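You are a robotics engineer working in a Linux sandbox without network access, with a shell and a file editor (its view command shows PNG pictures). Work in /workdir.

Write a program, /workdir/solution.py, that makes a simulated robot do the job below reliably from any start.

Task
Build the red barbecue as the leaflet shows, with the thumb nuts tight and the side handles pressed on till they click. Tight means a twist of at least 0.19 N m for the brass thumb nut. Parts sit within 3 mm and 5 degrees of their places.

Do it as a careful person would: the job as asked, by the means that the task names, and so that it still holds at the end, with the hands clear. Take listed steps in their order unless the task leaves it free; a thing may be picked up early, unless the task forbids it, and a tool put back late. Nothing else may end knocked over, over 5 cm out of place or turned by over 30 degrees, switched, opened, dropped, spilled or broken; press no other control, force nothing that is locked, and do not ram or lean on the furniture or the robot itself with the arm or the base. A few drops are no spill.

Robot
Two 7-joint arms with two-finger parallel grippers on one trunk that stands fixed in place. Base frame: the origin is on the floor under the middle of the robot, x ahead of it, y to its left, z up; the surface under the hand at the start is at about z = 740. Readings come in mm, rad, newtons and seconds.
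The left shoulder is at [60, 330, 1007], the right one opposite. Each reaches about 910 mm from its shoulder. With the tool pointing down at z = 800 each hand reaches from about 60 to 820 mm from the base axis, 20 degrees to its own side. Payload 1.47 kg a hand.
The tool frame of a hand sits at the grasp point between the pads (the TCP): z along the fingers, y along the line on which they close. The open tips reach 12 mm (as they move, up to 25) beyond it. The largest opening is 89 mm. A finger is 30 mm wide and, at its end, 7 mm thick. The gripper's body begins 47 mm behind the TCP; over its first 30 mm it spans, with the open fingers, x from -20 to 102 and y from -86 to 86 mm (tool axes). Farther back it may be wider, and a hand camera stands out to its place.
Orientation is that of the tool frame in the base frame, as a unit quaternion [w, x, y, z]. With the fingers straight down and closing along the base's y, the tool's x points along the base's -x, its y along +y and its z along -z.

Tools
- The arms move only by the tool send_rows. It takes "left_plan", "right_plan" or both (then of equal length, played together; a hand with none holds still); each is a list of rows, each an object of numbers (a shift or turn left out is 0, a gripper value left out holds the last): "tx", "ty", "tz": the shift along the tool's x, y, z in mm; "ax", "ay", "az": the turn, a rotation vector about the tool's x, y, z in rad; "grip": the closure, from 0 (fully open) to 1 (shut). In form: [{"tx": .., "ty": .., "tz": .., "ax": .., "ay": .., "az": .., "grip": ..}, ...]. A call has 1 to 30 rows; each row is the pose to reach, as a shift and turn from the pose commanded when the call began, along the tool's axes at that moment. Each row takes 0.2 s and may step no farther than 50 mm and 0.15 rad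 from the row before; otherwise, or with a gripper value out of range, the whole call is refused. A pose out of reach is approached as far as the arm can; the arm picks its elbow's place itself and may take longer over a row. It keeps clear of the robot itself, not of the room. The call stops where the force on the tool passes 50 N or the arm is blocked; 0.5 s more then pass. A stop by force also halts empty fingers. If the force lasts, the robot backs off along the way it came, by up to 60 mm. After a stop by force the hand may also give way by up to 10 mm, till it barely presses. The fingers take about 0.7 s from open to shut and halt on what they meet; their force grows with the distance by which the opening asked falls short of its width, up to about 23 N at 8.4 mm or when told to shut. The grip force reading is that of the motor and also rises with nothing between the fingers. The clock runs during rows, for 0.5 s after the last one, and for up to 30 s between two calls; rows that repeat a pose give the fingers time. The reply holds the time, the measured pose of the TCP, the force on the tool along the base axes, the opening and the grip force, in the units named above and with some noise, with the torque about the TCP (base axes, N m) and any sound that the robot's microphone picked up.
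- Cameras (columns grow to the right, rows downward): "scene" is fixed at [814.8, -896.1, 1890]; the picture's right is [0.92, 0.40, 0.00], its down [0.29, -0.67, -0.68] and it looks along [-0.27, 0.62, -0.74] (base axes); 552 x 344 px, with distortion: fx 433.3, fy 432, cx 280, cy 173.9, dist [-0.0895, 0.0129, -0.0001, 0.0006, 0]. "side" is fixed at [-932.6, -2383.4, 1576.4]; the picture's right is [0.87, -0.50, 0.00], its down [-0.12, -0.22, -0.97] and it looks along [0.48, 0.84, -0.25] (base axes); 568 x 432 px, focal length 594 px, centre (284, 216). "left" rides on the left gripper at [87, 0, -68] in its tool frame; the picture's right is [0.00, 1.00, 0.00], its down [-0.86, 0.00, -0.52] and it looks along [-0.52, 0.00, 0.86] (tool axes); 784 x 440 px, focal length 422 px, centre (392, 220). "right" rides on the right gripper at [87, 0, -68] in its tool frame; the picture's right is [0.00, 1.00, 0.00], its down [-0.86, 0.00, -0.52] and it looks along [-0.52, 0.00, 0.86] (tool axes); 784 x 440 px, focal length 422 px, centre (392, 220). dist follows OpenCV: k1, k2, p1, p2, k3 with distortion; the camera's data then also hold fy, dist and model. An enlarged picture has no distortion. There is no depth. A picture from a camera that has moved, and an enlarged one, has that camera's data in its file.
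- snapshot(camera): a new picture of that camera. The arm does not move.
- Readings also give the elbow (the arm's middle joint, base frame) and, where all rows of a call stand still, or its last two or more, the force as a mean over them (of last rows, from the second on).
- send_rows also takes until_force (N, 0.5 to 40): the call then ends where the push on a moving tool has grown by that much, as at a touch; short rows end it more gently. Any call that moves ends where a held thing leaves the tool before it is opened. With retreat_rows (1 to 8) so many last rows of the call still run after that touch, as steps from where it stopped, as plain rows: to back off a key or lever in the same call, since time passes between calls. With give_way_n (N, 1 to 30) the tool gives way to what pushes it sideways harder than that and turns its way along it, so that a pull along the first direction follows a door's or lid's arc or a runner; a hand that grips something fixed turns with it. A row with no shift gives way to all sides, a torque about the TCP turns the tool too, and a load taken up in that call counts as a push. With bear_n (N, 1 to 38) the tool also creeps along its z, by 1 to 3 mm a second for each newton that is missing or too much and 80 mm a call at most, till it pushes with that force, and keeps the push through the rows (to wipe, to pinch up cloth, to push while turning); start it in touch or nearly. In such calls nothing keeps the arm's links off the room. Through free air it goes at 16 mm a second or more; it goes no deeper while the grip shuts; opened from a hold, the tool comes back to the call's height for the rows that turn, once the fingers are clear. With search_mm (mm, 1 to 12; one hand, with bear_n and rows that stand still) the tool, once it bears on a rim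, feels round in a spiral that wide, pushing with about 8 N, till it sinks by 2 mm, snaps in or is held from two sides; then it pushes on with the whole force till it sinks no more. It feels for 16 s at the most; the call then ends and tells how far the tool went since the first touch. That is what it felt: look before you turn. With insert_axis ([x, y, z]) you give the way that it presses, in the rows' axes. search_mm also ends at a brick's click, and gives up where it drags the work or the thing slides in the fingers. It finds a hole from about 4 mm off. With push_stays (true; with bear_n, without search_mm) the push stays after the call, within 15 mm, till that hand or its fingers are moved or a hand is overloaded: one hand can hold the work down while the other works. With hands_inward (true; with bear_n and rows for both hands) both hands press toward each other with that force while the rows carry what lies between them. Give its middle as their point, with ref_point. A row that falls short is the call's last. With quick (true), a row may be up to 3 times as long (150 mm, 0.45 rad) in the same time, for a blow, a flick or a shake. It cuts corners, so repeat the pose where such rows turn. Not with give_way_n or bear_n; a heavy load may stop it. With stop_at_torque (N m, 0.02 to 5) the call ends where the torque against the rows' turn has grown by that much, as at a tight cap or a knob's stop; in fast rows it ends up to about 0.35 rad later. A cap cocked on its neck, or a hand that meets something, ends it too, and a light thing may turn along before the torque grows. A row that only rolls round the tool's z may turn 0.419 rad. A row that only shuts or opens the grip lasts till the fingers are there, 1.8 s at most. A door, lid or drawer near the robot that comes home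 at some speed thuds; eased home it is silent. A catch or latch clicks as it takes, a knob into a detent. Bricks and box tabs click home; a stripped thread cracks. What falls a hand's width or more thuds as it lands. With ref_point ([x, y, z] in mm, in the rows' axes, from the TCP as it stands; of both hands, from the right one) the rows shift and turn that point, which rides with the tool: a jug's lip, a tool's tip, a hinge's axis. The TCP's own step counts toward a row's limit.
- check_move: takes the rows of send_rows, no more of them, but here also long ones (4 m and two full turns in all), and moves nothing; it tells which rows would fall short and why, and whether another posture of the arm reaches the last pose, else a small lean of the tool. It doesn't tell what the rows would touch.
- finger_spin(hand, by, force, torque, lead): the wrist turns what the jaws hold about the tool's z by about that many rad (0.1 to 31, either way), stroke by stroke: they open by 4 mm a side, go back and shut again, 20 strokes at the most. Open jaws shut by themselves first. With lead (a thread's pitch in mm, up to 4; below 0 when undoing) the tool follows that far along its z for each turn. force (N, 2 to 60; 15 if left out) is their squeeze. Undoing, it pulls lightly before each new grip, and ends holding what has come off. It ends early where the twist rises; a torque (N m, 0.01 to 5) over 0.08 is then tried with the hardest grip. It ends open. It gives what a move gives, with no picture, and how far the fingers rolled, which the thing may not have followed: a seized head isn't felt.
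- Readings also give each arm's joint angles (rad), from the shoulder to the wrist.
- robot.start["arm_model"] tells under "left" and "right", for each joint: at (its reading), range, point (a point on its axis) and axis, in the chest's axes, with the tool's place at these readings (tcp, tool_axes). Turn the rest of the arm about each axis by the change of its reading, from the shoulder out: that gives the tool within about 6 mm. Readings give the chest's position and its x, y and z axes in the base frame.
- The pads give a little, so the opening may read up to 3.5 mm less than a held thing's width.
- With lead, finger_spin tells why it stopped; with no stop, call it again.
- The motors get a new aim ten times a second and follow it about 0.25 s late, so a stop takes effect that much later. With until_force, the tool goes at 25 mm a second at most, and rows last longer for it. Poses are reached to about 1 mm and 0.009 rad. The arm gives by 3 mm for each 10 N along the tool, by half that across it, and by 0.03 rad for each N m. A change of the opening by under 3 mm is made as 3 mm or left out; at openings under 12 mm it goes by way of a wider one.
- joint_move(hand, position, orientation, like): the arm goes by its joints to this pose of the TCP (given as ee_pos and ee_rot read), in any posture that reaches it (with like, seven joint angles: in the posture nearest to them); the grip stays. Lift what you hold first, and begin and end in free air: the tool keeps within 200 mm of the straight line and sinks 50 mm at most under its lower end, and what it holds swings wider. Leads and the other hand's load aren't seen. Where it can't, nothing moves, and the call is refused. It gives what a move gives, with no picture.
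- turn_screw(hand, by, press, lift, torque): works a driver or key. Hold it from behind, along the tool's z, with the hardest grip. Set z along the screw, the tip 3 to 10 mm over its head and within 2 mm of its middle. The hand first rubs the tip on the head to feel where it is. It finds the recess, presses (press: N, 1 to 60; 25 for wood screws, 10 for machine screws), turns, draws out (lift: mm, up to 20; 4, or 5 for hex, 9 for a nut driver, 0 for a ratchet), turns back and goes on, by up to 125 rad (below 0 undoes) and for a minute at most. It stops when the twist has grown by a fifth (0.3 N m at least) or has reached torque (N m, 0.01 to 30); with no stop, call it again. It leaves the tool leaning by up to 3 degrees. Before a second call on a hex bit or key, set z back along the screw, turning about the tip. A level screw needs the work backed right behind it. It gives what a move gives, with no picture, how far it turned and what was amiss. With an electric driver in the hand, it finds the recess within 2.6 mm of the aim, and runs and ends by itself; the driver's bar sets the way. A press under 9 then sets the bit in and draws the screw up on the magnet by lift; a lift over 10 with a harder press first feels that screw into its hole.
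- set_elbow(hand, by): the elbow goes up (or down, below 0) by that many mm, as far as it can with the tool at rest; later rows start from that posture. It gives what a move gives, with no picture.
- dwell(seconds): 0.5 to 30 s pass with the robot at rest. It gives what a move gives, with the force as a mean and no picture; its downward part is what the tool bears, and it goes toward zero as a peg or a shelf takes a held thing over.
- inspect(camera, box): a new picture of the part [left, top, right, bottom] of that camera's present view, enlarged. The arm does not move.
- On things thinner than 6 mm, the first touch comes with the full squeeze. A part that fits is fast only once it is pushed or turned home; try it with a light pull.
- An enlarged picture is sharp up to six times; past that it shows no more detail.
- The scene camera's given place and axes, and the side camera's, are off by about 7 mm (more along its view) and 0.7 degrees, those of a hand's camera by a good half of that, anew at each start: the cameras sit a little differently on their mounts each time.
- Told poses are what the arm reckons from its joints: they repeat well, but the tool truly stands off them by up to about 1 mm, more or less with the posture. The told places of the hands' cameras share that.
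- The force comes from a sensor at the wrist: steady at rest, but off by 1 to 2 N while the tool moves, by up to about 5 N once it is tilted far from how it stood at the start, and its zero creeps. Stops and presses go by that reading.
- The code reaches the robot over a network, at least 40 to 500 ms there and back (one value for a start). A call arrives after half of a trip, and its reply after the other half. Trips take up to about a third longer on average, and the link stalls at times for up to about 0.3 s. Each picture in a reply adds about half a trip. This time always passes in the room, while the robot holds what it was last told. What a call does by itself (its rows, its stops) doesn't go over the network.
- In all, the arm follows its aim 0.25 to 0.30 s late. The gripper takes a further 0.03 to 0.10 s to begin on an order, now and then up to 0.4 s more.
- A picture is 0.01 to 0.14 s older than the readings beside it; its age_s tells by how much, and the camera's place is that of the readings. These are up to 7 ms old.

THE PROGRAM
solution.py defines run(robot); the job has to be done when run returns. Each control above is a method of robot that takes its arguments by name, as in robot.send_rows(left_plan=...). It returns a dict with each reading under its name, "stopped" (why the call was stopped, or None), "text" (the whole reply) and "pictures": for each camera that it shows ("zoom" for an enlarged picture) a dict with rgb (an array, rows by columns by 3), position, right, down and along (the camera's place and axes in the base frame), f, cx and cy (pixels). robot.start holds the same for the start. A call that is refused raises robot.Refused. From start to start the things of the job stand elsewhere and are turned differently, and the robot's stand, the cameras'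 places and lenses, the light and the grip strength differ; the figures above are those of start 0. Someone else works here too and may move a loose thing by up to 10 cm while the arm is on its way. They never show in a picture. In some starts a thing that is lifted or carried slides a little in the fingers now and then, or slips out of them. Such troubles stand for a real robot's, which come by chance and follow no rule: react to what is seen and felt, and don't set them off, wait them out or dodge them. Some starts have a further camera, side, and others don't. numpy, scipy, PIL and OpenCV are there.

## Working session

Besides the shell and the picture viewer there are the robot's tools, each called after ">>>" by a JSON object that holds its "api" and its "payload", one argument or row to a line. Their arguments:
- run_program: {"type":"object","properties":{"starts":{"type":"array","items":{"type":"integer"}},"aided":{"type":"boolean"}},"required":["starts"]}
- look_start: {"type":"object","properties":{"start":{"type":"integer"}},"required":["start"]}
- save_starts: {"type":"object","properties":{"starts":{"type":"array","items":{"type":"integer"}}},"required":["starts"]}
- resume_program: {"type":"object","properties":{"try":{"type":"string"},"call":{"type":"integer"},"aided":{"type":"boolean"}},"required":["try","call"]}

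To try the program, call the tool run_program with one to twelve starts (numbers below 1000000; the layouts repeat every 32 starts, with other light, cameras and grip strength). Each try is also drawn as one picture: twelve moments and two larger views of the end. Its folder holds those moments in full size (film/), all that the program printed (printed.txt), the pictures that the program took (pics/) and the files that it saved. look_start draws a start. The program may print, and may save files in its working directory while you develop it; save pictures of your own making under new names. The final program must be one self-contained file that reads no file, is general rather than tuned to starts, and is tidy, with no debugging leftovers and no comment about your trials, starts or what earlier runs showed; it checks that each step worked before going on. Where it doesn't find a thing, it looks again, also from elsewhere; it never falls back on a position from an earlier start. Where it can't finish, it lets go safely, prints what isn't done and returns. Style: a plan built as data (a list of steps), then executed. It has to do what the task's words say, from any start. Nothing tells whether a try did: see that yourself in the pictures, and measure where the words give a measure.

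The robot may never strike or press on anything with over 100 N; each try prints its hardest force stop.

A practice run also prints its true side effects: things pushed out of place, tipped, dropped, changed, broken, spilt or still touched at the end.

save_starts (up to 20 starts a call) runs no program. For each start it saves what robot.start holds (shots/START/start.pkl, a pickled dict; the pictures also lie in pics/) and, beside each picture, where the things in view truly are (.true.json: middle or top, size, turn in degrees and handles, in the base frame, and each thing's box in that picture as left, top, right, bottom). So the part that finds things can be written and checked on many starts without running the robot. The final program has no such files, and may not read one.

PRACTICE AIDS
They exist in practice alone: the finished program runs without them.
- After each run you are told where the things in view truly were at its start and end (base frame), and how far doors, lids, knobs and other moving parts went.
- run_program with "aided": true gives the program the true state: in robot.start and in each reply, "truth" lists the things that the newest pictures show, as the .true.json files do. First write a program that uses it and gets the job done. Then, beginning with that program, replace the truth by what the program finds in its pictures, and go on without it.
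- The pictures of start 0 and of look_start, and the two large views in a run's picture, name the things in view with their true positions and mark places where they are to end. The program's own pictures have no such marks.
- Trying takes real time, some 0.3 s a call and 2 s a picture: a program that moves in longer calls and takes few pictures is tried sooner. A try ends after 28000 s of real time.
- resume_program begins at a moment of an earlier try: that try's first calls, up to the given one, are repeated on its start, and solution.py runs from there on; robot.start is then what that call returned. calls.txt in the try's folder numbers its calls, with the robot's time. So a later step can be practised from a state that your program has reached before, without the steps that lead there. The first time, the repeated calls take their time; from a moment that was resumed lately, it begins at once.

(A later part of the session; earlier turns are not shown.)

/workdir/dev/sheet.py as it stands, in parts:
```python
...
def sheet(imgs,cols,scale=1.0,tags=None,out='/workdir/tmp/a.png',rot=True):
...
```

```bash
cd /workdir && cat src/30_kinematics.py src/40_arms.py src/50_bench.py
```

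```text
# ---------------------------------------------------------------------------------------------
# Arm kinematics
# ---------------------------------------------------------------------------------------------

SHOULDER = {hand: np.array([60.0, 330.0 * SIDE[hand], 1007.0]) for hand in HANDS}
UPPER_ARM = np.array([52.5, 0.0, 293.0])
FOREARM = np.array([-77.5, 0.0, 342.5])
WRIST_TO_TCP = np.array([-76.0, 0.0, 246.8])
JOINT_LOW = np.array([-3.054, -2.024, -3.054, -0.052, -3.054, -1.658, -3.054])
JOINT_HIGH = np.array([3.054, 2.059, 3.054, 3.159, 3.054, 3.106, 3.054])
HALF_TURN = pose(turn=(0, 0, np.pi))
CAMERA_TILT = 0.5441
CAMERA_IN_TOOL = pose((86.8, 0, -68.4), (0, -CAMERA_TILT, 0)) @ pose(turn=(0, 0, np.pi / 2))


def pointing_down(position, heading, lean=0.0, roll=0.0):
    """A tool pose with the camera towards the heading; leaning lifts the camera."""
    return flat(*position, heading) @ pose(turn=(np.pi + roll, 0, 0)) @ pose(turn=(0, lean, 0))


def looking_at(target, distance, heading, slant=0.0):
    """A tool pose whose camera sees the target clear of the fingers, from the side of the heading."""
    tool = pointing_down((0, 0, 0), heading, CAMERA_TILT - 0.16 - slant)
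    eye = np.array([np.sin(slant) * np.cos(heading), np.sin(slant) * np.sin(heading), np.cos(slant)]) * distance
    return pose(target + eye - (tool @ CAMERA_IN_TOOL)[:3, 3]) @ tool


def joint_frames(hand, joints):
    """The frames behind the seven joints; the last one is the tool's."""
    frames, frame = [], pose(SHOULDER[hand])
    links = ((0, 0, 0), (0, 0, 0), UPPER_ARM, FOREARM, (0, 0, 0), WRIST_TO_TCP * (1, 0, 0), WRIST_TO_TCP * (0, 0, 1))
    for index, (angle, link) in enumerate(zip(joints, links)):
        frame = frame @ pose(turn=(0, angle, 0) if index % 2 else (0, 0, -SIDE[hand] * angle)) @ pose(link)
        frames.append(frame)
    return frames[:-1] + [frame @ HALF_TURN]


def limb_points(hand, joints):
    """Points along the middle of the arm, from the elbow to the flange."""
    frames = joint_frames(hand, joints)
    return np.vstack([np.linspace(frames[2][:3, 3], frames[3][:3, 3], 7), frames[5][:3, 3],
                      carry(frames[6], (0, 0, -160))])


def best_posture(hand, tool, near=None, loyalty=0.01):
    """The most comfortable joint angles for a tool pose and their strain, or (None, inf).

    The wrist roll is swept over its range; the other joints follow from it in closed form.
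    """
    roll = np.tile(np.linspace(-2.85, 2.85, 96), 2)
    branch = np.repeat([1.0, -1.0], 96)
    flange = (tool @ HALF_TURN)[:3, :3] @ Rotation.from_euler("z", -roll).as_matrix()
    wrist = tool[:3, 3] - flange @ WRIST_TO_TCP - SHOULDER[hand]
    upper, fore, span = np.linalg.norm(UPPER_ARM), np.linalg.norm(FOREARM), np.linalg.norm(wrist, axis=1)
    bend = np.arccos(np.clip((span ** 2 - upper ** 2 - fore ** 2) / (2 * upper * fore), -1, 1))
    elbow = bend + np.arctan2(UPPER_ARM[0], UPPER_ARM[2]) - np.arctan2(FOREARM[0], FOREARM[2])
    unbend = Rotation.from_euler("y", -elbow).as_matrix()
    local = unbend @ UPPER_ARM + FOREARM
    hinge = flange[:, :, 1]
    towards = wrist - hinge * (wrist * hinge).sum(1, keepdims=True)
    share = local[:, 2] / np.maximum(np.linalg.norm(towards, axis=1), 1e-6)
    z = unit(towards) * share[:, None]
    z += np.cross(hinge, unit(towards)) * (branch * np.sqrt(np.clip(1 - share ** 2, 0, 1)))[:, None]
    x = unit((wrist - local[:, 2:] * z) / local[:, :1])
    forearm = np.stack([x, np.cross(z, x), z], axis=2)
    arm = forearm @ unbend
    hand_turn = forearm.transpose(0, 2, 1) @ flange
    first = np.arctan2(arm[:, 1, 2], arm[:, 0, 2])
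    second = np.arccos(np.clip(arm[:, 2, 2], -1, 1))
    third = np.arctan2(arm[:, 2, 1], -arm[:, 2, 0])
    flip = np.abs(third) > np.pi / 2
    joints = np.c_[wrap(first + np.pi * flip), np.where(flip, -second, second), wrap(third + np.pi * flip), elbow,
                   np.arctan2(-hand_turn[:, 0, 1], hand_turn[:, 1, 1]),
                   np.arctan2(-hand_turn[:, 2, 0], hand_turn[:, 2, 2]), roll]
    joints[:, ::2] *= -SIDE[hand]
    slack = np.minimum(joints - JOINT_LOW, JOINT_HIGH - joints).min(1)
    elbow_height = (arm @ UPPER_ARM)[:, 2]
    strain = (0.15 * joints[:, 4] ** 2 + 0.03 * joints[:, 2] ** 2 + 0.01 * roll ** 2
              + 2 * np.clip(0.6 - slack, 0, None) ** 2 + 3 * np.clip(0.6 - bend, 0, None) ** 2
              + np.clip(60 - elbow_height, 0, None) / 300 + np.clip(200 - span, 0, None) / 200)
    if near is not None:
        strain += loyalty * ((joints - near) ** 2).sum(1)
    strain[(np.abs(share) > 1) | (bend < 0.2) | (slack < 0.12) | (elbow_height < -90)
           | (np.abs(joints[:, 4]) > 2.0)] = np.inf
    best = np.argmin(strain)
    return (joints[best], strain[best]) if np.isfinite(strain[best]) else (None, np.inf)


# ---------------------------------------------------------------------------------------------
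# Moving the arms
# ---------------------------------------------------------------------------------------------

ROW_KEYS = ("tx", "ty", "tz", "ax", "ay", "az")
MOST_ROWS = 30


class Trouble(Exception):
    """Something did not go as planned."""


def between(a, b, share):
    """The pose part of the way along the straight line and the shortest turn from a to b."""
    result = a @ pose(turn=turn_of(inverse(a) @ b) * share)
    result[:3, 3] = a[:3, 3] + (b[:3, 3] - a[:3, 3]) * share
    return result


def subdivided(start, waypoints, step, turn):
    poses = []
    for end in waypoints:
        distance, angle = apart(start, end)
        count = int(max(distance / step, angle / turn)) + 1
        poses += [between(start, end, (index + 1) / count) for index in range(count)]
        start = end
    return poses


def rows_for(start, poses):
    steps = [inverse(start) @ goal for goal in poses]
    return [dict(zip(ROW_KEYS, map(float, np.r_[step[:3, 3], turn_of(step)]))) for step in steps]


class Arms:
    """The robot's controls, in terms of poses in the base frame."""

    def __init__(self, robot):
        self.robot = robot
        self.state = dict(robot.start)
        self.aim = {hand: self.tool(hand) for hand in HANDS}

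    def call(self, control, **arguments):
        try:
            reply = getattr(self.robot, control)(**arguments)
        except self.robot.Refused as refusal:
            raise Trouble(f"{control} was refused: {refusal}") from refusal
        self.state.update(reply)
        return reply

    def tool(self, hand):
        w, x, y, z = self.state[f"{hand}_ee_rot"]
        return pose(self.state[f"{hand}_ee_pos"], Rotation.from_quat([x, y, z, w]).as_rotvec())

    def joints(self, hand):
        return np.array(self.state[f"{hand}_joint angles"])

    def force(self, hand):
        return np.array(self.state[f"{hand}_contact_force"])

    def opening(self, hand):
        return self.state[f"{hand}_gripper_width"]

    def send(self, hand, poses, **options):
        """Sends one call's rows; tells why the hand stopped short, if it did."""
        reply = self.call("send_rows", **{f"{hand}_plan": rows_for(self.aim[hand], poses)}, **options)
        stop = reply["stopped"] or ("out of reach" if "out of reach" in reply["text"] else None)
        self.aim[hand] = self.tool(hand) if stop or "bear_n" in options or "give_way_n" in options else poses[-1]
        return stop

    def move(self, hand, *waypoints, step=35.0, turn=0.14, **options):
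        """Goes through the waypoints on straight lines; tells why it stopped short, if it did."""
        poses = subdivided(self.aim[hand], waypoints, step, turn) + [waypoints[-1]]
        while poses:
            count = next((index for index, goal in enumerate(poses[:MOST_ROWS])
                          if apart(self.aim[hand], goal)[1] > 2.8), MOST_ROWS)
            stop = self.send(hand, poses[:count], **options)
            if stop:
                return stop
            poses = poses[count:]
        return None

    def swing(self, hand, tool, joints):
        """Goes by the joints to a pose in free air, in the posture nearest to these angles."""
        x, y, z, w = map(float, Rotation.from_matrix(tool[:3, :3]).as_quat())
        stop = self.call("joint_move", hand=hand, position=tool[:3, 3].tolist(), orientation=[w, x, y, z],
                         like=joints.tolist())["stopped"]
        self.aim[hand] = self.tool(hand) if stop else tool
        return stop

    def grip(self, hand, opening):
        self.call("send_rows", **{f"{hand}_plan": [{"grip": float(np.clip(1 - opening / 88.7, 0, 1))}]})


# ---------------------------------------------------------------------------------------------
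# Getting about and looking
# ---------------------------------------------------------------------------------------------

HOME = {hand: pointing_down((330, 380 * SIDE[hand], 1080), 0) for hand in HANDS}
HEADINGS = np.arange(12) * np.pi / 6
LIMB_RADIUS = 62.0


@dataclass(eq=False)
class Part(Thing):
    kind: Kind = None
    place: str = None       # the name of the place that it is mounted in


class Bench(Arms):
    """The arms, and what is known of the things around them."""

    def __init__(self, robot):
        super().__init__(robot)
        self.mounts = {hand: np.eye(4) for hand in HANDS}
        self.held = {}
        self.firebox = self.table = self.leaflet = self.board = None
        self.parts = []
        self.pedestals = [Thing(PEDESTAL, flat(*SHOULDER[hand][:2], TABLE_Z)) for hand in HANDS]

    def things(self, *without):
        """All that stands on the table, as far as it is known."""
        known = [self.firebox, self.firebox and Thing(KNOBS, self.firebox.pose), self.leaflet, self.board, *self.parts]
        return [thing for thing in known if thing and thing not in without]

    def obstacles(self, *without):
        room = [Thing(WALL_AND_SHELF, self.table.pose)] if self.table else []
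        return self.things(*without) + room + self.pedestals

    def gripper(self, hand, tool=None):
        return Thing(gripper_model(round(self.opening(hand)), True), self.tool(hand) if tool is None else tool)

    def room(self, hand, tool, joints, enough):
        """The gap that the arm and its load would keep from the room, if smaller than enough."""
        load, obstacles = [self.gripper(hand, tool)], self.obstacles()
        if hand in self.held:
            part, in_hand = self.held[hand]
            load.append(part.at(tool @ in_hand))
            obstacles.remove(part)
        for thing in load:
            enough = min(clearance(thing, obstacles, enough), thing.probes()[:, 2].min() - TABLE_Z)
        limb = limb_points(hand, joints)
        return min([enough] + [thing.distance(limb, enough + LIMB_RADIUS) - LIMB_RADIUS
                               for thing in obstacles if thing not in self.pedestals])

    def arm_points(self, hand, tool, joints):
        points = [limb_points(hand, joints), carry(tool, [(0, 0, -90), (70, 0, -80), (0, 0, -25)])]
        if hand in self.held:
            part, in_hand = self.held[hand]
            ends = np.linspace(part.model.low, part.model.high, 5) * (1, 0, 1)
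            points.append(carry(tool @ in_hand, ends))
        return np.vstack(points)

    def keeps_off(self, hand, tool, joints, other_poses=()):
        """Whether the arm would keep clear of the other one, where that is and at these poses."""
        other = OTHER[hand]
        stances = [(self.tool(other), self.joints(other))] + [(at, best_posture(other, at)[0]) for at in other_poses]
        theirs = np.vstack([self.arm_points(other, *stance) for stance in stances if stance[1] is not None])
        return cdist(self.arm_points(hand, tool, joints), theirs).min() > 2 * LIMB_RADIUS + 45

    def route(self, hand, goal):
        """The lowest clear way to the goal: where to rise to, and the postures from there to above the goal."""
        start = self.aim[hand]
        for level in sorted({start[2, 3], goal[2, 3], *np.arange(min(start[2, 3], goal[2, 3]) + 30, 1180, 30)}):
            first, last = (raised(end, max(level - end[2, 3], 0)) for end in (start, goal))
            leaving = best_posture(hand, first, self.joints(hand), 1.0)[0] if level > start[2, 3] else self.joints(hand)
            arriving = best_posture(hand, last, self.joints(hand))[0]
            if leaving is None or arriving is None:
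                continue
            count = int(max(apart(first, last)[0] / 30, np.abs(arriving - leaving).max() / 0.12)) + 2
            stances = [(joint_frames(hand, joints)[-1], joints) for joints in np.linspace(leaving, arriving, count)[1:]]
            if all(self.room(hand, *stance, 20) >= 20 and self.keeps_off(hand, *stance) for stance in stances[::-1]):
                return first, stances[:-1] + [(last, arriving)]
        return None

    def follow(self, hand, goal):
        """Goes to the goal if there is a clear way; tells whether there was."""
        route = self.route(hand, goal)
        if route is None:
            return False
        first, stances = route
        stop = self.move(hand, first) if apart(first, self.aim[hand])[0] > 1 else None
        try:
            stop = stop or self.swing(hand, *stances[-1])
        except Trouble:
            stop = self.move(hand, *(tool for tool, _ in stances))
        if not stop and apart(self.aim[hand], goal)[0] > 0.01:
            stop = self.move(hand, goal)
        if stop and stop != "out of reach":
            raise Trouble(f"the {hand} arm was stopped on its way: {stop}")
        return not stop

    def travel(self, hand, goal):
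        """Takes the hand through free air to the goal, with the other hand out of the way if need be."""
        if self.follow(hand, goal):
            return
        for mover in (OTHER[hand], hand):
            if (mover == hand or mover not in self.held) and self.follow(mover, HOME[mover]) and self.follow(hand, goal):
                return
        raise Trouble(f"the {hand} arm has no clear way to {goal[:3, 3].round()}")

    def viewpoint(self, hand, target, distances, fault, headings=HEADINGS, other_poses=()):
        """The tool pose for looking at the target whose strain and fault are least, or None."""
        options = []
        for distance, heading, slant in itertools.product(distances, headings, (-0.6, -0.3, 0.0, 0.3, 0.6, 0.9)):
            tool = looking_at(target, distance, heading, slant)
            joints, strain = best_posture(hand, tool, self.joints(hand))
            if joints is not None:
                options.append((strain, tool, joints))
        best, least = None, np.inf
        for strain, tool, joints in sorted(options, key=lambda option: option[0]):
            if strain < least and self.room(hand, tool, joints, 45) >= 45 and (
                    not other_poses or self.keeps_off(hand, tool, joints, other_poses)):
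                cost = strain + fault(Sight(tool @ CAMERA_IN_TOOL, self.opening(hand)))
                if cost < least:
                    best, least = tool, cost
        return best, least

    def snap(self, hand, zoom_on=None):
        """A picture of the hand's camera; enlarged, if points are given that it has to show."""
        if zoom_on is None:
            picture = self.call("snapshot", camera=hand)["pictures"][hand]
        else:
            sight = Sight(self.tool(hand) @ CAMERA_IN_TOOL @ self.mounts[hand], 0)
            pixels = sight.pixels(zoom_on).clip(0, sight.size)
            half = sight.size / 2 * np.clip((np.ptp(pixels, axis=0) / sight.size).max(), 1 / 4, 1)
            middle = ((pixels.min(0) + pixels.max(0)) / 2).clip(half, sight.size - half)
            box = np.r_[middle - half, middle + half].round().astype(int).tolist()
            picture = self.call("inspect", camera=hand, box=box)["pictures"]["zoom"]
        return View(picture, hand, self.opening(hand), self.mounts[hand])

    def look_at(self, hands, points, distances, without=(), earlier=(), headings=HEADINGS):
        """A picture from above that shows as many of the points as can be, from elsewhere than the earlier ones."""
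        target, blockers = (points.min(0) + points.max(0)) / 2, self.things(*without)

        def fault(sight):
            ray = unit(sight.camera[:3, 3] - target)
            repeats = sum(max(0.0, 0.8 - np.linalg.norm(ray - unit(view.camera[:3, 3] - target))) for view in earlier)
            return 4 * (1 - sight.shows(points, blockers).mean()) + 1.5 * (1 - ray[2]) + 2.5 * repeats

        hand, tool, _ = min(((hand, *self.viewpoint(hand, target, distances, fault, headings)) for hand in hands),
                            key=lambda choice: choice[2])
        if tool is None:
            raise Trouble(f"no hand can look at {target.round()}")
        self.travel(hand, tool)
        return self.snap(hand)

    def find_firebox(self):
        """Looks for the firebox and calibrates both cameras on it; gives the pictures taken."""
        for hand, spot in itertools.product(HANDS, ((560, 90), (520, 230), (560, -60))):
            self.travel(hand, looking_at((*spot, TABLE_Z), 470, 0, -0.1))
            view, guess = self.snap(hand), Thing(FIREBOX, flat(*spot, TABLE_Z))
            poses = scan(guess, [view], [], grid((150, 10), (200, 10), 0, 0, 0, (0.3, 0.05)), 10, count=4)
            found = best_fit(guess, poses, [view], [], (10, 10, 8, 0.01, 0.01, 0.05), (8, 4, 2, 1))
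            if found.match > 0.45:
                self.firebox = Thing(FIREBOX, flat(*found.pose[:2, 3], TABLE_Z, yaw_of(found.pose)))
                break
        else:
            raise Trouble("the firebox isn't to be seen")
        self.leaflet = Thing(LEAFLET, self.firebox.pose @ flat(150, 0))
        self.table = Thing(TABLE, flat(*self.firebox.pose[:2, 3], TABLE_Z))
        views = [view]
        for hand in HANDS:
            for heading in (np.pi / 2, -np.pi / 2):
                points = carry(self.firebox.pose, area((0, 40 * SIDE[hand]), (120, 140), 90))
                views.append(self.look_at([hand], points, (300, 380), [self.firebox],
                                          headings=heading + np.array([-0.4, 0, 0.4])))
            for x, y in SURVEY:
                points = carry(self.table.pose, area((x, y * SIDE[hand]), (130, 600 - y), 0))
                views.append(self.look_at([hand], points, (440,)))
        for reaches in ((6, 3, 1.5), (1.5, 0.7)):
            if calibrate(self.firebox, views, [], self.mounts, reaches) < 6:
                raise Trouble("the cameras could not be calibrated on the firebox")
        return views


SURVEY = ((-220, 310), (30, 380), (270, 360))


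def area(centre, half, z):
    """Points on a level rectangle."""
    axes = [np.linspace(middle - size, middle + size, 9) for middle, size in zip(centre, half)]
    return np.array([(x, y, z) for x in axes[0] for y in axes[1]])
```

```bash
cd /workdir && cat build.sh dev/hooks.py dev/lib.py dev/shape.py dev/mock.py dev/x_measure.py dev/sheet.py; ls tmp runs runs/012_start65 ; cat tmp/det.py
```

```text
#!/bin/bash
# build.sh            -> clean solution.py
# build.sh dev/x.py   -> solution.py with hooks and an experiment's own run()
cd /workdir
cat src/*.py > solution.py
if [ -n "$1" ]; then cat dev/hooks.py "$@" >> solution.py; fi
python3 -m py_compile solution.py


# ---- development hooks (never part of the final program) ----
import pickle, time, os, json, traceback
np.set_printoptions(suppress=True, linewidth=200, precision=2)
_LOG = open('dev.txt', 'w'); _T0 = time.time(); _N = [0]; _VIEWS = []
def say(*a): print(f'[{_N[0]}]', *a, file=_LOG, flush=True)
def tw(M): return twist_of(M) * [1, 1, 1, 1e3, 1e3, 1e3]
_call = Arms.call
def _logged_call(self, control, **k):
    try: r = _call(self, control, **k)
    except Trouble as e: say('REFUSED', e); raise
    _N[0] += 1
    if r.get('stopped') or control not in ('send_rows', 'snapshot', 'inspect', 'joint_move') or any(w in r['text'] for w in ('reach', 'sound', 'heard')):
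        say(control, 'stopped:', r.get('stopped'), '|', ' / '.join(l for l in r['text'].split('\n') if not l.startswith(('left_', 'right_', 'chest', 'time')))[:400])
    return r
Arms.call = _logged_call
_snap = Bench.snap
def _logged_snap(self, hand, zoom_on=None):
    v = _snap(self, hand, zoom_on); v.n = _N[0]; v.zoom = zoom_on is not None
    _VIEWS.append(dict(n=v.n, hand=hand, zoom=v.zoom, opening=v.opening, told=v.told, focal=v.focal, centre=v.centre)); return v
Bench.snap = _logged_snap
_travel = Bench.travel
def _logged_travel(self, hand, goal):
    t = time.time(); _travel(self, hand, goal); q = best_posture(hand, goal)[0]
    say('travel', hand, goal[:3, 3].round(), 'err', np.round(apart(goal, self.tool(hand)), 3), 'q', self.joints(hand).round(1), 't=%.0f' % self.state['time'])
Bench.travel = _logged_travel
def save_state(b, **more):
    pickle.dump(dict(views=_VIEWS, mounts=b.mounts, firebox=b.firebox and b.firebox.pose, **more), open('state.pkl', 'wb'))
def start_number(): return int(os.getcwd().split('start')[-1])
def truth_of(s): return json.load(open(f'/workdir/shots/{s % 32}/pics/000_scene.true.json'))['things']
import pickle,json,glob,os,sys,time
exec(compile(''.join(open(f).read() for f in sorted(glob.glob('/workdir/src/*.py'))),'/workdir/tmp/all.py','exec'))
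open('/workdir/tmp/all.py','w').write(''.join(open(f).read() for f in sorted(glob.glob('/workdir/src/*.py'))))
sys.path.insert(0,'/workdir/dev')
from sheet import sheet
np.set_printoptions(suppress=True,linewidth=200,precision=2)
def truth(s): return json.load(open(f'/workdir/shots/{s%32}/pics/000_scene.true.json'))['things']
def truthF(s):
    t=[t for t in truth(s) if 'firebox' in t['name']][0]
    return flat(*t['centre'][:2],740,np.radians(t['yaw']+90))@flat(15,8.5)
def logviews(run,mounts=None):
    L=pickle.load(open(f'/workdir/runs/{run}/log.pkl','rb'))
    return [View(p,p['hand'],p['reading'][p['hand']+'_gripper_width'] if 'reading' in p else 88,np.eye(4) if mounts is None else mounts[p['hand']]) for p in L]
def draw(view,things,blockers=(),scale=1,im=None,col=(0,255,0)):
    if im is None: im=cv2.resize(view.rgb,None,fx=scale,fy=scale,interpolation=cv2.INTER_CUBIC)
    for t in things:
        P,T=visible_edges(t,view,[b for b in blockers if b is not t],5000)
        for u,v in zip(view.pixels(P-T*.3),view.pixels(P+T*.3)):
            cv2.line(im,tuple((((u+.5)*scale-.5)*16).astype(int)),tuple((((v+.5)*scale-.5)*16).astype(int)),col,1,cv2.LINE_AA,4)
    return im
def tw(M): return twist_of(M)*[1,1,1,1e3,1e3,1e3]
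from lib import *
def shapefit(data,build,P,free,reaches,spread=(20,20,.01,1e-5,1e-5,.1),psig=3.0,verbose=True):
    """data: list of [pose, views, blockers]"""
    P=dict(P)
    for reach in reaches:
        m=build(P); D=[(build({**P,k:P[k]+1e-4}).points-m.points)/1e-4 for k in free]
        nx=len(free)+6*len(data); rows=[]
        for j,(T,views,blk) in enumerate(data):
            for v in views:
                eye=carry(inverse(T),v.camera[:3,3]); i=np.flatnonzero(m.outline(eye)); i=i[v.shows(carry(T,m.points[i]),blk)]; i=i[~m.hides(m.points[i],eye)]
                if len(i)<6: continue
                e=Edges(v,carry(T,m.points[i]),m.tangents[i]@T[:3,:3].T,reach,T)
                J=np.zeros((len(i),nx)); J[:,len(free)+6*j:len(free)+6*j+6]=e.jacobian
                for k,d in enumerate(D): J[:,k]=(e.jacobian[:,:3]*d[i]).sum(1)
                e.jacobian=J; rows.append(e)
        sig=np.r_[np.full(len(free),psig),np.tile(spread,len(data))]; x=np.zeros(nx)
        for it in range(8):
            A=np.diag(1/sig**2); b=np.zeros(nx)
            for e in rows:
                t,w=e.pull(x); A+=e.jacobian.T@(e.jacobian*w[:,None]); b+=e.jacobian.T@(w*t)
            x=np.linalg.solve(A,b)
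        for k,n in enumerate(free): P[n]+=x[k]
        for j,d in enumerate(data): y=x[len(free)+6*j:][:6]; d[0]=d[0]@pose(y[:3],y[3:])
    sd=np.sqrt(np.diag(np.linalg.inv(A)))
    if verbose: print(', '.join(f'{k}={P[k]:.2f}'+(f'(±{sd[j]:.1f})' if sd[j]>.15 else '') for j,k in enumerate(free)),'match %.2f'%np.concatenate([e.match(x) for e in rows]).mean())
    return P
def G(p): return type('P',(),p)
def tri(obs):
    A=np.zeros((3,3));b=np.zeros(3)
    for v,(u,w) in obs:
        d=unit(v.camera[:3,:3]@np.r_[(np.array([u,w])-v.centre)/v.focal,1]); M=np.eye(3)-np.outer(d,d); A+=M;b+=M@v.camera[:3,3]
    return np.linalg.solve(A,b)
def onplane(v,uv,z):
    d=v.camera[:3,:3]@np.r_[(np.array(uv)-v.centre)/v.focal,1]; return v.camera[:3,3]+d*(z-v.camera[2,3])/d[2]
from lib import *
class Mock:
    class Refused(Exception): pass
    def __init__(s):
        s.T={h:HOME[h] for h in HANDS}; s.q={h:best_posture(h,HOME[h])[0] for h in HANDS}; s.w={h:0. for h in HANDS}; s.t=0; s.start=s.reply()
    def reply(s,text=''):
        r=dict(stopped=None,text=text,time=s.t)
        for h in HANDS:
            x,y,z,w=Rotation.from_matrix(s.T[h][:3,:3]).as_quat()
            r.update({h+'_ee_pos':s.T[h][:3,3].tolist(),h+'_ee_rot':[w,x,y,z],h+'_joint angles':s.q[h],h+'_gripper_width':s.w[h],h+'_contact_force':[0,0,0],h+'_ft_torque':[0,0,0],h+'_elbow':limb_points(h,s.q[h])[0]})
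        return r
    def send_rows(s,**k):
        for h in HANDS:
            T0=s.T[h]
            for r in k.get(h+'_plan',[]):
                v=[r.get(n,0) for n in ROW_KEYS]; T=T0@pose(v[:3],v[3:]); d,a=apart(T,s.T[h]); assert d<50.1 and a<.42,(d,a)
                q=best_posture(h,T,s.q[h])[0]; s.t+=.2
                if q is None: return s.reply('out of reach')
                s.T[h],s.q[h]=T,q
                if 'grip' in r: s.w[h]=88.7*(1-r['grip'])
        s.t+=.5; return s.reply()
    def joint_move(s,hand,position,orientation,like):
        w,x,y,z=orientation; s.T[hand]=pose(position,Rotation.from_quat([x,y,z,w]).as_rotvec()); s.q[hand]=np.array(like); s.t+=4; return s.reply()
    def pic(s,h):
        C=s.T[h]@CAMERA_IN_TOOL; return dict(rgb=np.zeros((440,784,3),np.uint8),position=C[:3,3],right=C[:3,0],down=C[:3,1],along=C[:3,2],f=422,cx=392,cy=220)
    def snapshot(s,camera): return dict(pictures={camera:s.pic(camera)},text='')
    def inspect(s,camera,box): return dict(pictures={'zoom':s.pic(camera)},text='')

def run(robot):
    b = Bench(robot)
    try:
        b.call('send_rows', left_plan=[{'grip': 1}], right_plan=[{'grip': 1}])
        for h in HANDS:
            b.travel(h, HOME[h])
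        h = 'right'; G = pointing_down((600, 0, 1000), 0); b.travel(h, G); G0 = G
        for name, d in (('y', flat(0, .4)), ('x', flat(.4, 0)), ('roll', None)):
            res = []
            for k in [1] * 6 + [-1] * 8 + [1] * 2:
                G = G @ pose(turn=(0, 0, .002 * k)) if d is None else (d if k > 0 else inverse(d)) @ G
                b.move(h, G); e = b.tool(h)[:3, 3] - G[:3, 3]; res.append(tw(inverse(G) @ b.tool(h))[5] if d is None else e['xy'.index(name)])
            say(name, np.round(res, 1))
        b.travel(h, HOME[h])
        views = b.find_firebox(); say('fb', tw(b.firebox.pose), {h: tw(b.mounts[h]) for h in HANDS})
        T = truth_of(start_number()); groups = {}
        def first(name): return np.array([t for t in T if name in t['name']][0]['centre'], float)
        post = first('post')
        targets = [('left', 'handle', np.array([878., 390, 752]), 65), ('left', 'handle2', np.array([738., 500, 752]), 65), ('left', 'grate', first('grate'), 130), ('left', 'channel', first('channel'), 50), ('left', 'rack', first('rack') + (0, 160, 0), 60),
                   ('right', 'burner', first('burner'), 105), ('right', 'tent', first('tent'), 120), ('right', 'cup', first('cup'), 35), ('right', 'post', post, 70), ('right', 'nut', np.array([642., -298, 746]), 20), ('right', 'board', post + (-100, -25, -50), 130)]
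        for h, name, p, r in targets:
            done = []
            for k in range(3):
                pts = area(p[:2], (r * .5, r * .5), p[2])
                def fault(sight):
                    ray = unit(sight.camera[:3, 3] - p)
                    return 4 * (1 - sight.shows(pts, b.things()).mean()) + 3 * abs(ray[2] - (1, .65, .65)[k]) + 3 * sum(max(0, .9 - np.linalg.norm(ray - d)) for d in done)
                tool, _ = b.viewpoint(h, p, (330,), fault)
                if tool is None: continue
                b.travel(h, tool); done.append(unit((tool @ CAMERA_IN_TOOL)[:3, 3] - p))
                v = b.snap(h, np.vstack([p + r * np.eye(3) * (1, 1, .5), p - r * np.eye(3) * (1, 1, .5)])); groups.setdefault(name, []).append(v.n)
        for x in (300, 600):
            b.travel('left', looking_at((x, 600, 900), 350, -np.pi / 2, 1.1)); groups.setdefault('shelf', []).append(b.snap('left').n)
        b.travel('left', looking_at((850, 0, 950), 450, 0, -1.0)); groups['leaflet'] = [b.snap('left').n]
        save_state(b, groups=groups)
    except Exception:
        say(traceback.format_exc()); save_state(b)
import pickle,sys,cv2,numpy as np
def sheet(imgs,cols,scale=1.0,tags=None,out='/workdir/tmp/a.png',rot=True):
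    ims=[]
    for k,im in enumerate(imgs):
        im=np.ascontiguousarray(im[::-1,::-1] if rot else im)
        if im.ndim==2: im=np.dstack([im]*3)
        im=cv2.resize(im,None,fx=scale,fy=scale,interpolation=cv2.INTER_AREA if scale<1 else cv2.INTER_CUBIC)
        if tags is not None: cv2.putText(im,str(tags[k]),(4,16),0,0.55,(255,255,0),1,cv2.LINE_AA)
        ims.append(im)
    h=max(i.shape[0] for i in ims);w=max(i.shape[1] for i in ims)
    rows=(len(ims)+cols-1)//cols
    W=np.zeros((rows*h,cols*w,3),np.uint8)
    for k,im in enumerate(ims): W[(k//cols)*h:(k//cols)*h+im.shape[0],(k%cols)*w:(k%cols)*w+im.shape[1]]=im
    cv2.imwrite(out,W[:,:,::-1])
if __name__=='__main__':
    L=pickle.load(open(sys.argv[1],'rb')); idx=eval(sys.argv[2]); idx=list(idx)
    sheet([L[i]['rgb'] for i in idx],int(sys.argv[3]),float(sys.argv[4]),[f"{i} {L[i]['tag']}" for i in idx],out=sys.argv[5] if len(sys.argv)>5 else '/workdir/tmp/a.png')
runs:
003_start0
004_start0
005_start0
006_start32
007_start64
007_start65
007_start66
007_start67
007_start68
007_start69
007_start70
007_start71
007_start72
007_start73
007_start74
007_start75
008_start65
009_start65
010_start65
011_start0
011_start32
012_start65

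runs/012_start65:
calls.txt
dev.txt
film
film.png
pics
printed.txt
solution.py
state.pkl

tmp:
a.png
all.py
b.png
cal.pkl
cal.py
det.pkl
det.py
f1.py
f2.py
f3.py
fb0.pkl
fb1.pkl
fit1.pkl
fit2.pkl
fit3.pkl
g.py
layouts.png
s0.png
scenes_a.png
scenes_b.png
z.py
import sys; sys.path.insert(0,'/workdir/dev')
from lib import *
cal=pickle.load(open('/workdir/tmp/cal.pkl','rb'))
NAME={'short burner tube':BURNER,'short heat tent':TENT,'narrow iron grate':GRATE,'flame channel':CHANNEL,'rack post':POST,'warming rack':RACK,'grease cup':CUP}
out={}
for s in eval(sys.argv[1]):
    V=logviews(f'007_start{s}',cal[s][1]); fb=Thing(FIREBOX,cal[s][0]); t0=time.time()
    table=Thing(TABLE,flat(fb.pose[0,3]+30,fb.pose[1,3],740)); covers=[fb,Thing(KNOBS,fb.pose)]
    ch=Chart(V,table,covers,'wood',740,table.pose[:3,3],(520,750),5)
    sc,pl=ch.best_places(Model([block(-375,375,-600,600,-1,0)],spacing=50),np.arange(-.1,.11,.02),40,1)[0]; table.pose=raised(pl,740)
    l=Thing(LEAFLET,table.pose@flat(160,0)); c=scan(l,V,[fb],grid((60,4),(60,4),0,0,0,(0.12,0.02)),4)
    g=best_fit(l,c,V,[fb],(10,10,0,0,0,.02),(6,3,1.5)); l.pose=g.pose; covers.append(l)
    print(s,'table %.2f'%sc,tw(table.pose)[[0,1,5]],'leaf %.2f'%g.match,end=' ')
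    parts=[]
    for kind in KINDS[:-1]:
        print(kind.name[-4:],end=' ')
        for n in range(kind.count+1):
            f=find_lying(kind,V,table,covers,table.pose[:3,3]-(0,60,0),(390,680))
            if f is None: 
                if n<kind.count: print('MISSING',end=' ')
                break
            mid=carry(f.pose,(kind.model.low+kind.model.high)/2)
            e=min([np.linalg.norm(mid[:2]-t['centre'][:2]) for t in truth(s) if NAME.get(t['name']) is kind]+[99])
            print(('EXTRA ' if n==kind.count else '')+'%.2f/%.2f(%.0f)'%(f.score,f.match,e),end=' ')
            if n<kind.count: t=Thing(kind.model,f.pose); covers.append(t); parts.append((kind.name,f.pose))
    print('%.0fs'%(time.time()-t0)); out[s]=(table.pose,l.pose,parts)
pickle.dump(out,open('/workdir/tmp/det.pkl','wb'))
```

View /workdir/start0/pics/000_scene.png

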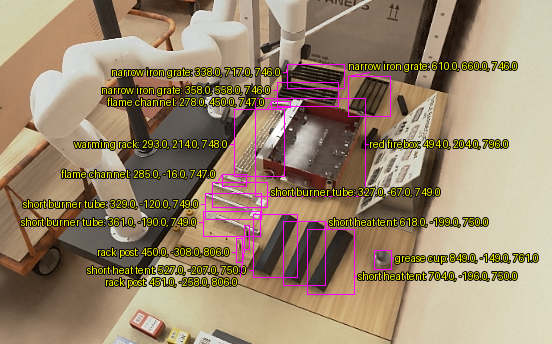

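```bash
cd /workdir && cat runs/012_start65/dev.txt | tail -40; ls runs/012_start65/pics | grep png | tr '\n' ' '; python3 - <<'E'
import sys; sys.path.insert(0,'dev')
from lib import *
fs=sorted(glob.glob('runs/012_start65/pics/*zoom.png'))
sheet([cv2.imread(f)[:,:,::-1] for f in fs[:12]],3,0.66,[f[-12:-4] for f in fs[:12]])
E
```

```text
[4] travel right [ 600.    0. 1000.] err [0.54 0.01] q [ 0.5  0.6  0.1  1.1 -0.   1.4  0.6] t=11
[20] y [-0.7  0.3 -0.2 -0.4  0.3 -0.2  0.2  0.6 -0.1  0.4 -0.4  0.1  0.5 -0.4 -0.7 -0.1]
[36] x [-0.6 -0.1 -0.6  0.3 -0.2 -0.6 -0.2  0.2  0.6  0.   0.2 -0.6 -0.2  0.2 -0.2 -0.6]
[52] roll [-4. -6.  2. -0. -2. -4. -2. -0.  2.  4.  6. -2.  0.  2.  0. -2.]
[53] travel right [ 330. -380. 1080.] err [0.79 0.01] q [-0.  -0.7 -0.1  2.3 -0.1  1.5 -0.1] t=64
[54] travel left [ 468.   90. 1107.] err [0.3 0. ] q [-0.  -0.4  0.6  2.1 -0.1  0.9  0.6] t=66
[56] travel left [ 561.  137. 1095.] err [0.6 0. ] q [0.  0.1 0.3 1.6 0.1 1.3 2.2] t=70
[58] travel left [ 606.  167. 1085.] err [0.35 0.  ] q [-1.   0.5  1.3  1.6  0.2  1.2 -1.4] t=75
[60] travel left [ 333.  301. 1084.] err [0.57 0.  ] q [-0.2 -1.1  0.2  2.6  0.2  1.2 -0.1] t=78
[62] travel left [ 583.  371. 1084.] err [0.33 0.01] q [ 0.  -0.1 -0.1  2.   0.   0.9 -0.1] t=80
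[64] travel left [ 724.  351. 1052.] err [0.79 0.  ] q [ 0.   0.2 -0.1  1.8  0.1  0.4 -0.1] t=82
[66] travel right [ 610. -186. 1085.] err [0.28 0.01] q [-0.6  0.3  0.7  1.5  0.5  1.3 -1.6] t=84
[68] travel right [ 610. -238. 1050.] err [0.57 0.  ] q [-0.3  0.3  0.3  1.6  0.4  1.4  1.5] t=89
[70] travel right [ 333. -319. 1084.] err [0.53 0.  ] q [ 0.  -1.1  0.   2.6 -0.   1.2  0. ] t=92
[72] travel right [ 687. -389. 1085.] err [0.12 0.  ] q [-0.1  0.5  0.   1.  -0.   1.5 -0.1] t=95
[74] travel right [ 724. -369. 1052.] err [0.22 0.01] q [-0.2  0.2  0.1  1.8  0.   0.4 -0.1] t=97
[75] fb [604.76 -11.99 739.95   0.05   0.03  50.29] {'left': array([ 2.27,  1.44,  1.78, -2.83,  1.3 ,  2.01]), 'right': array([-2.14,  3.26, -2.31,  3.37, -1.93, -2.11])}
[76] travel left [823. 390. 986.] err [0.57 0.  ] q [-0.1  0.8 -0.   0.9  0.1  1.  -0.1] t=101
[78] travel left [749. 315. 940.] err [0.32 0.  ] q [ 0.2  0.5 -0.2  1.6 -0.3  0.6 -2.3] t=104
[80] travel left [729. 390. 940.] err [0.31 0.01] q [-1.   0.7  1.1  1.7 -0.9  0.6 -2.7] t=107
[82] travel left [683. 500. 986.] err [0.18 0.  ] q [-0.6  0.4  0.4  1.7 -0.   0.8 -0.3] t=110
[84] travel left [663. 371. 940.] err [0.27 0.  ] q [ 0.3  0.3 -0.2  1.8 -0.5  0.8 -1.7] t=113
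[86] travel left [589. 500. 940.] err [0.46 0.  ] q [ 0.   0.1 -0.3  2.2  0.5  0.4  2.4] t=119
[88] travel left [359. 262. 980.] err [0.4 0. ] q [ 0.  -0.7  0.4  2.6 -0.2  1.1  1.5] t=121
[90] travel left [515. 384. 934.] err [0.67 0.01] q [-0.3  0.4  0.1  1.6  0.1  1.6  0.3] t=123
[92] travel left [386. 160. 934.] err [1.04 0.01] q [ 0.8 -0.  -0.   2.2 -0.4  1.4 -0.7] t=126
[94] travel left [339. 255. 981.] err [0.41 0.01] q [ 0.6 -0.8 -0.5  2.6 -0.   1.1 -1.3] t=128
[96] travel left [414.  71. 935.] err [1.1 0. ] q [ 0.8  0.3 -0.1  1.7 -0.1  1.6 -0.3] t=131
[98] travel left [468. 275. 935.] err [1.33 0.  ] q [-0.   0.2  0.   1.9  0.2  1.5  0.4] t=134
[101] Traceback (most recent call last):
  File "solution.py", line 1104, in run
    b.travel(h, tool); done.append(unit((tool @ CAMERA_IN_TOOL)[:3, 3] - p))
    ~~~~~~~~^^^^^^^^^
  File "solution.py", line 1067, in _logged_travel
    t = time.time(); _travel(self, hand, goal); q = best_posture(hand, goal)[0]
                     ~~~~~~~^^^^^^^^^^^^^^^^^^
  File "solution.py", line 959, in travel
    raise Trouble(f"the {hand} arm has no clear way to {goal[:3, 3].round()}")
<run_path>.Trouble: the left arm has no clear way to [ 433. -258. 1013.]

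000_left.png 000_right.png 000_scene.png 000_side.png 067_left.png 070_left.png 073_left.png 075_left.png 078_left.png 080_left.png 082_right.png 085_right.png 087_right.png 090_right.png 092_right.png 095_zoom.png 097_zoom.png 100_zoom.png 102_zoom.png 105_zoom.png 107_zoom.png 110_zoom.png 112_zoom.png 114_zoom.png 117_zoom.png 119_zoom.png 121_zoom.png 
```

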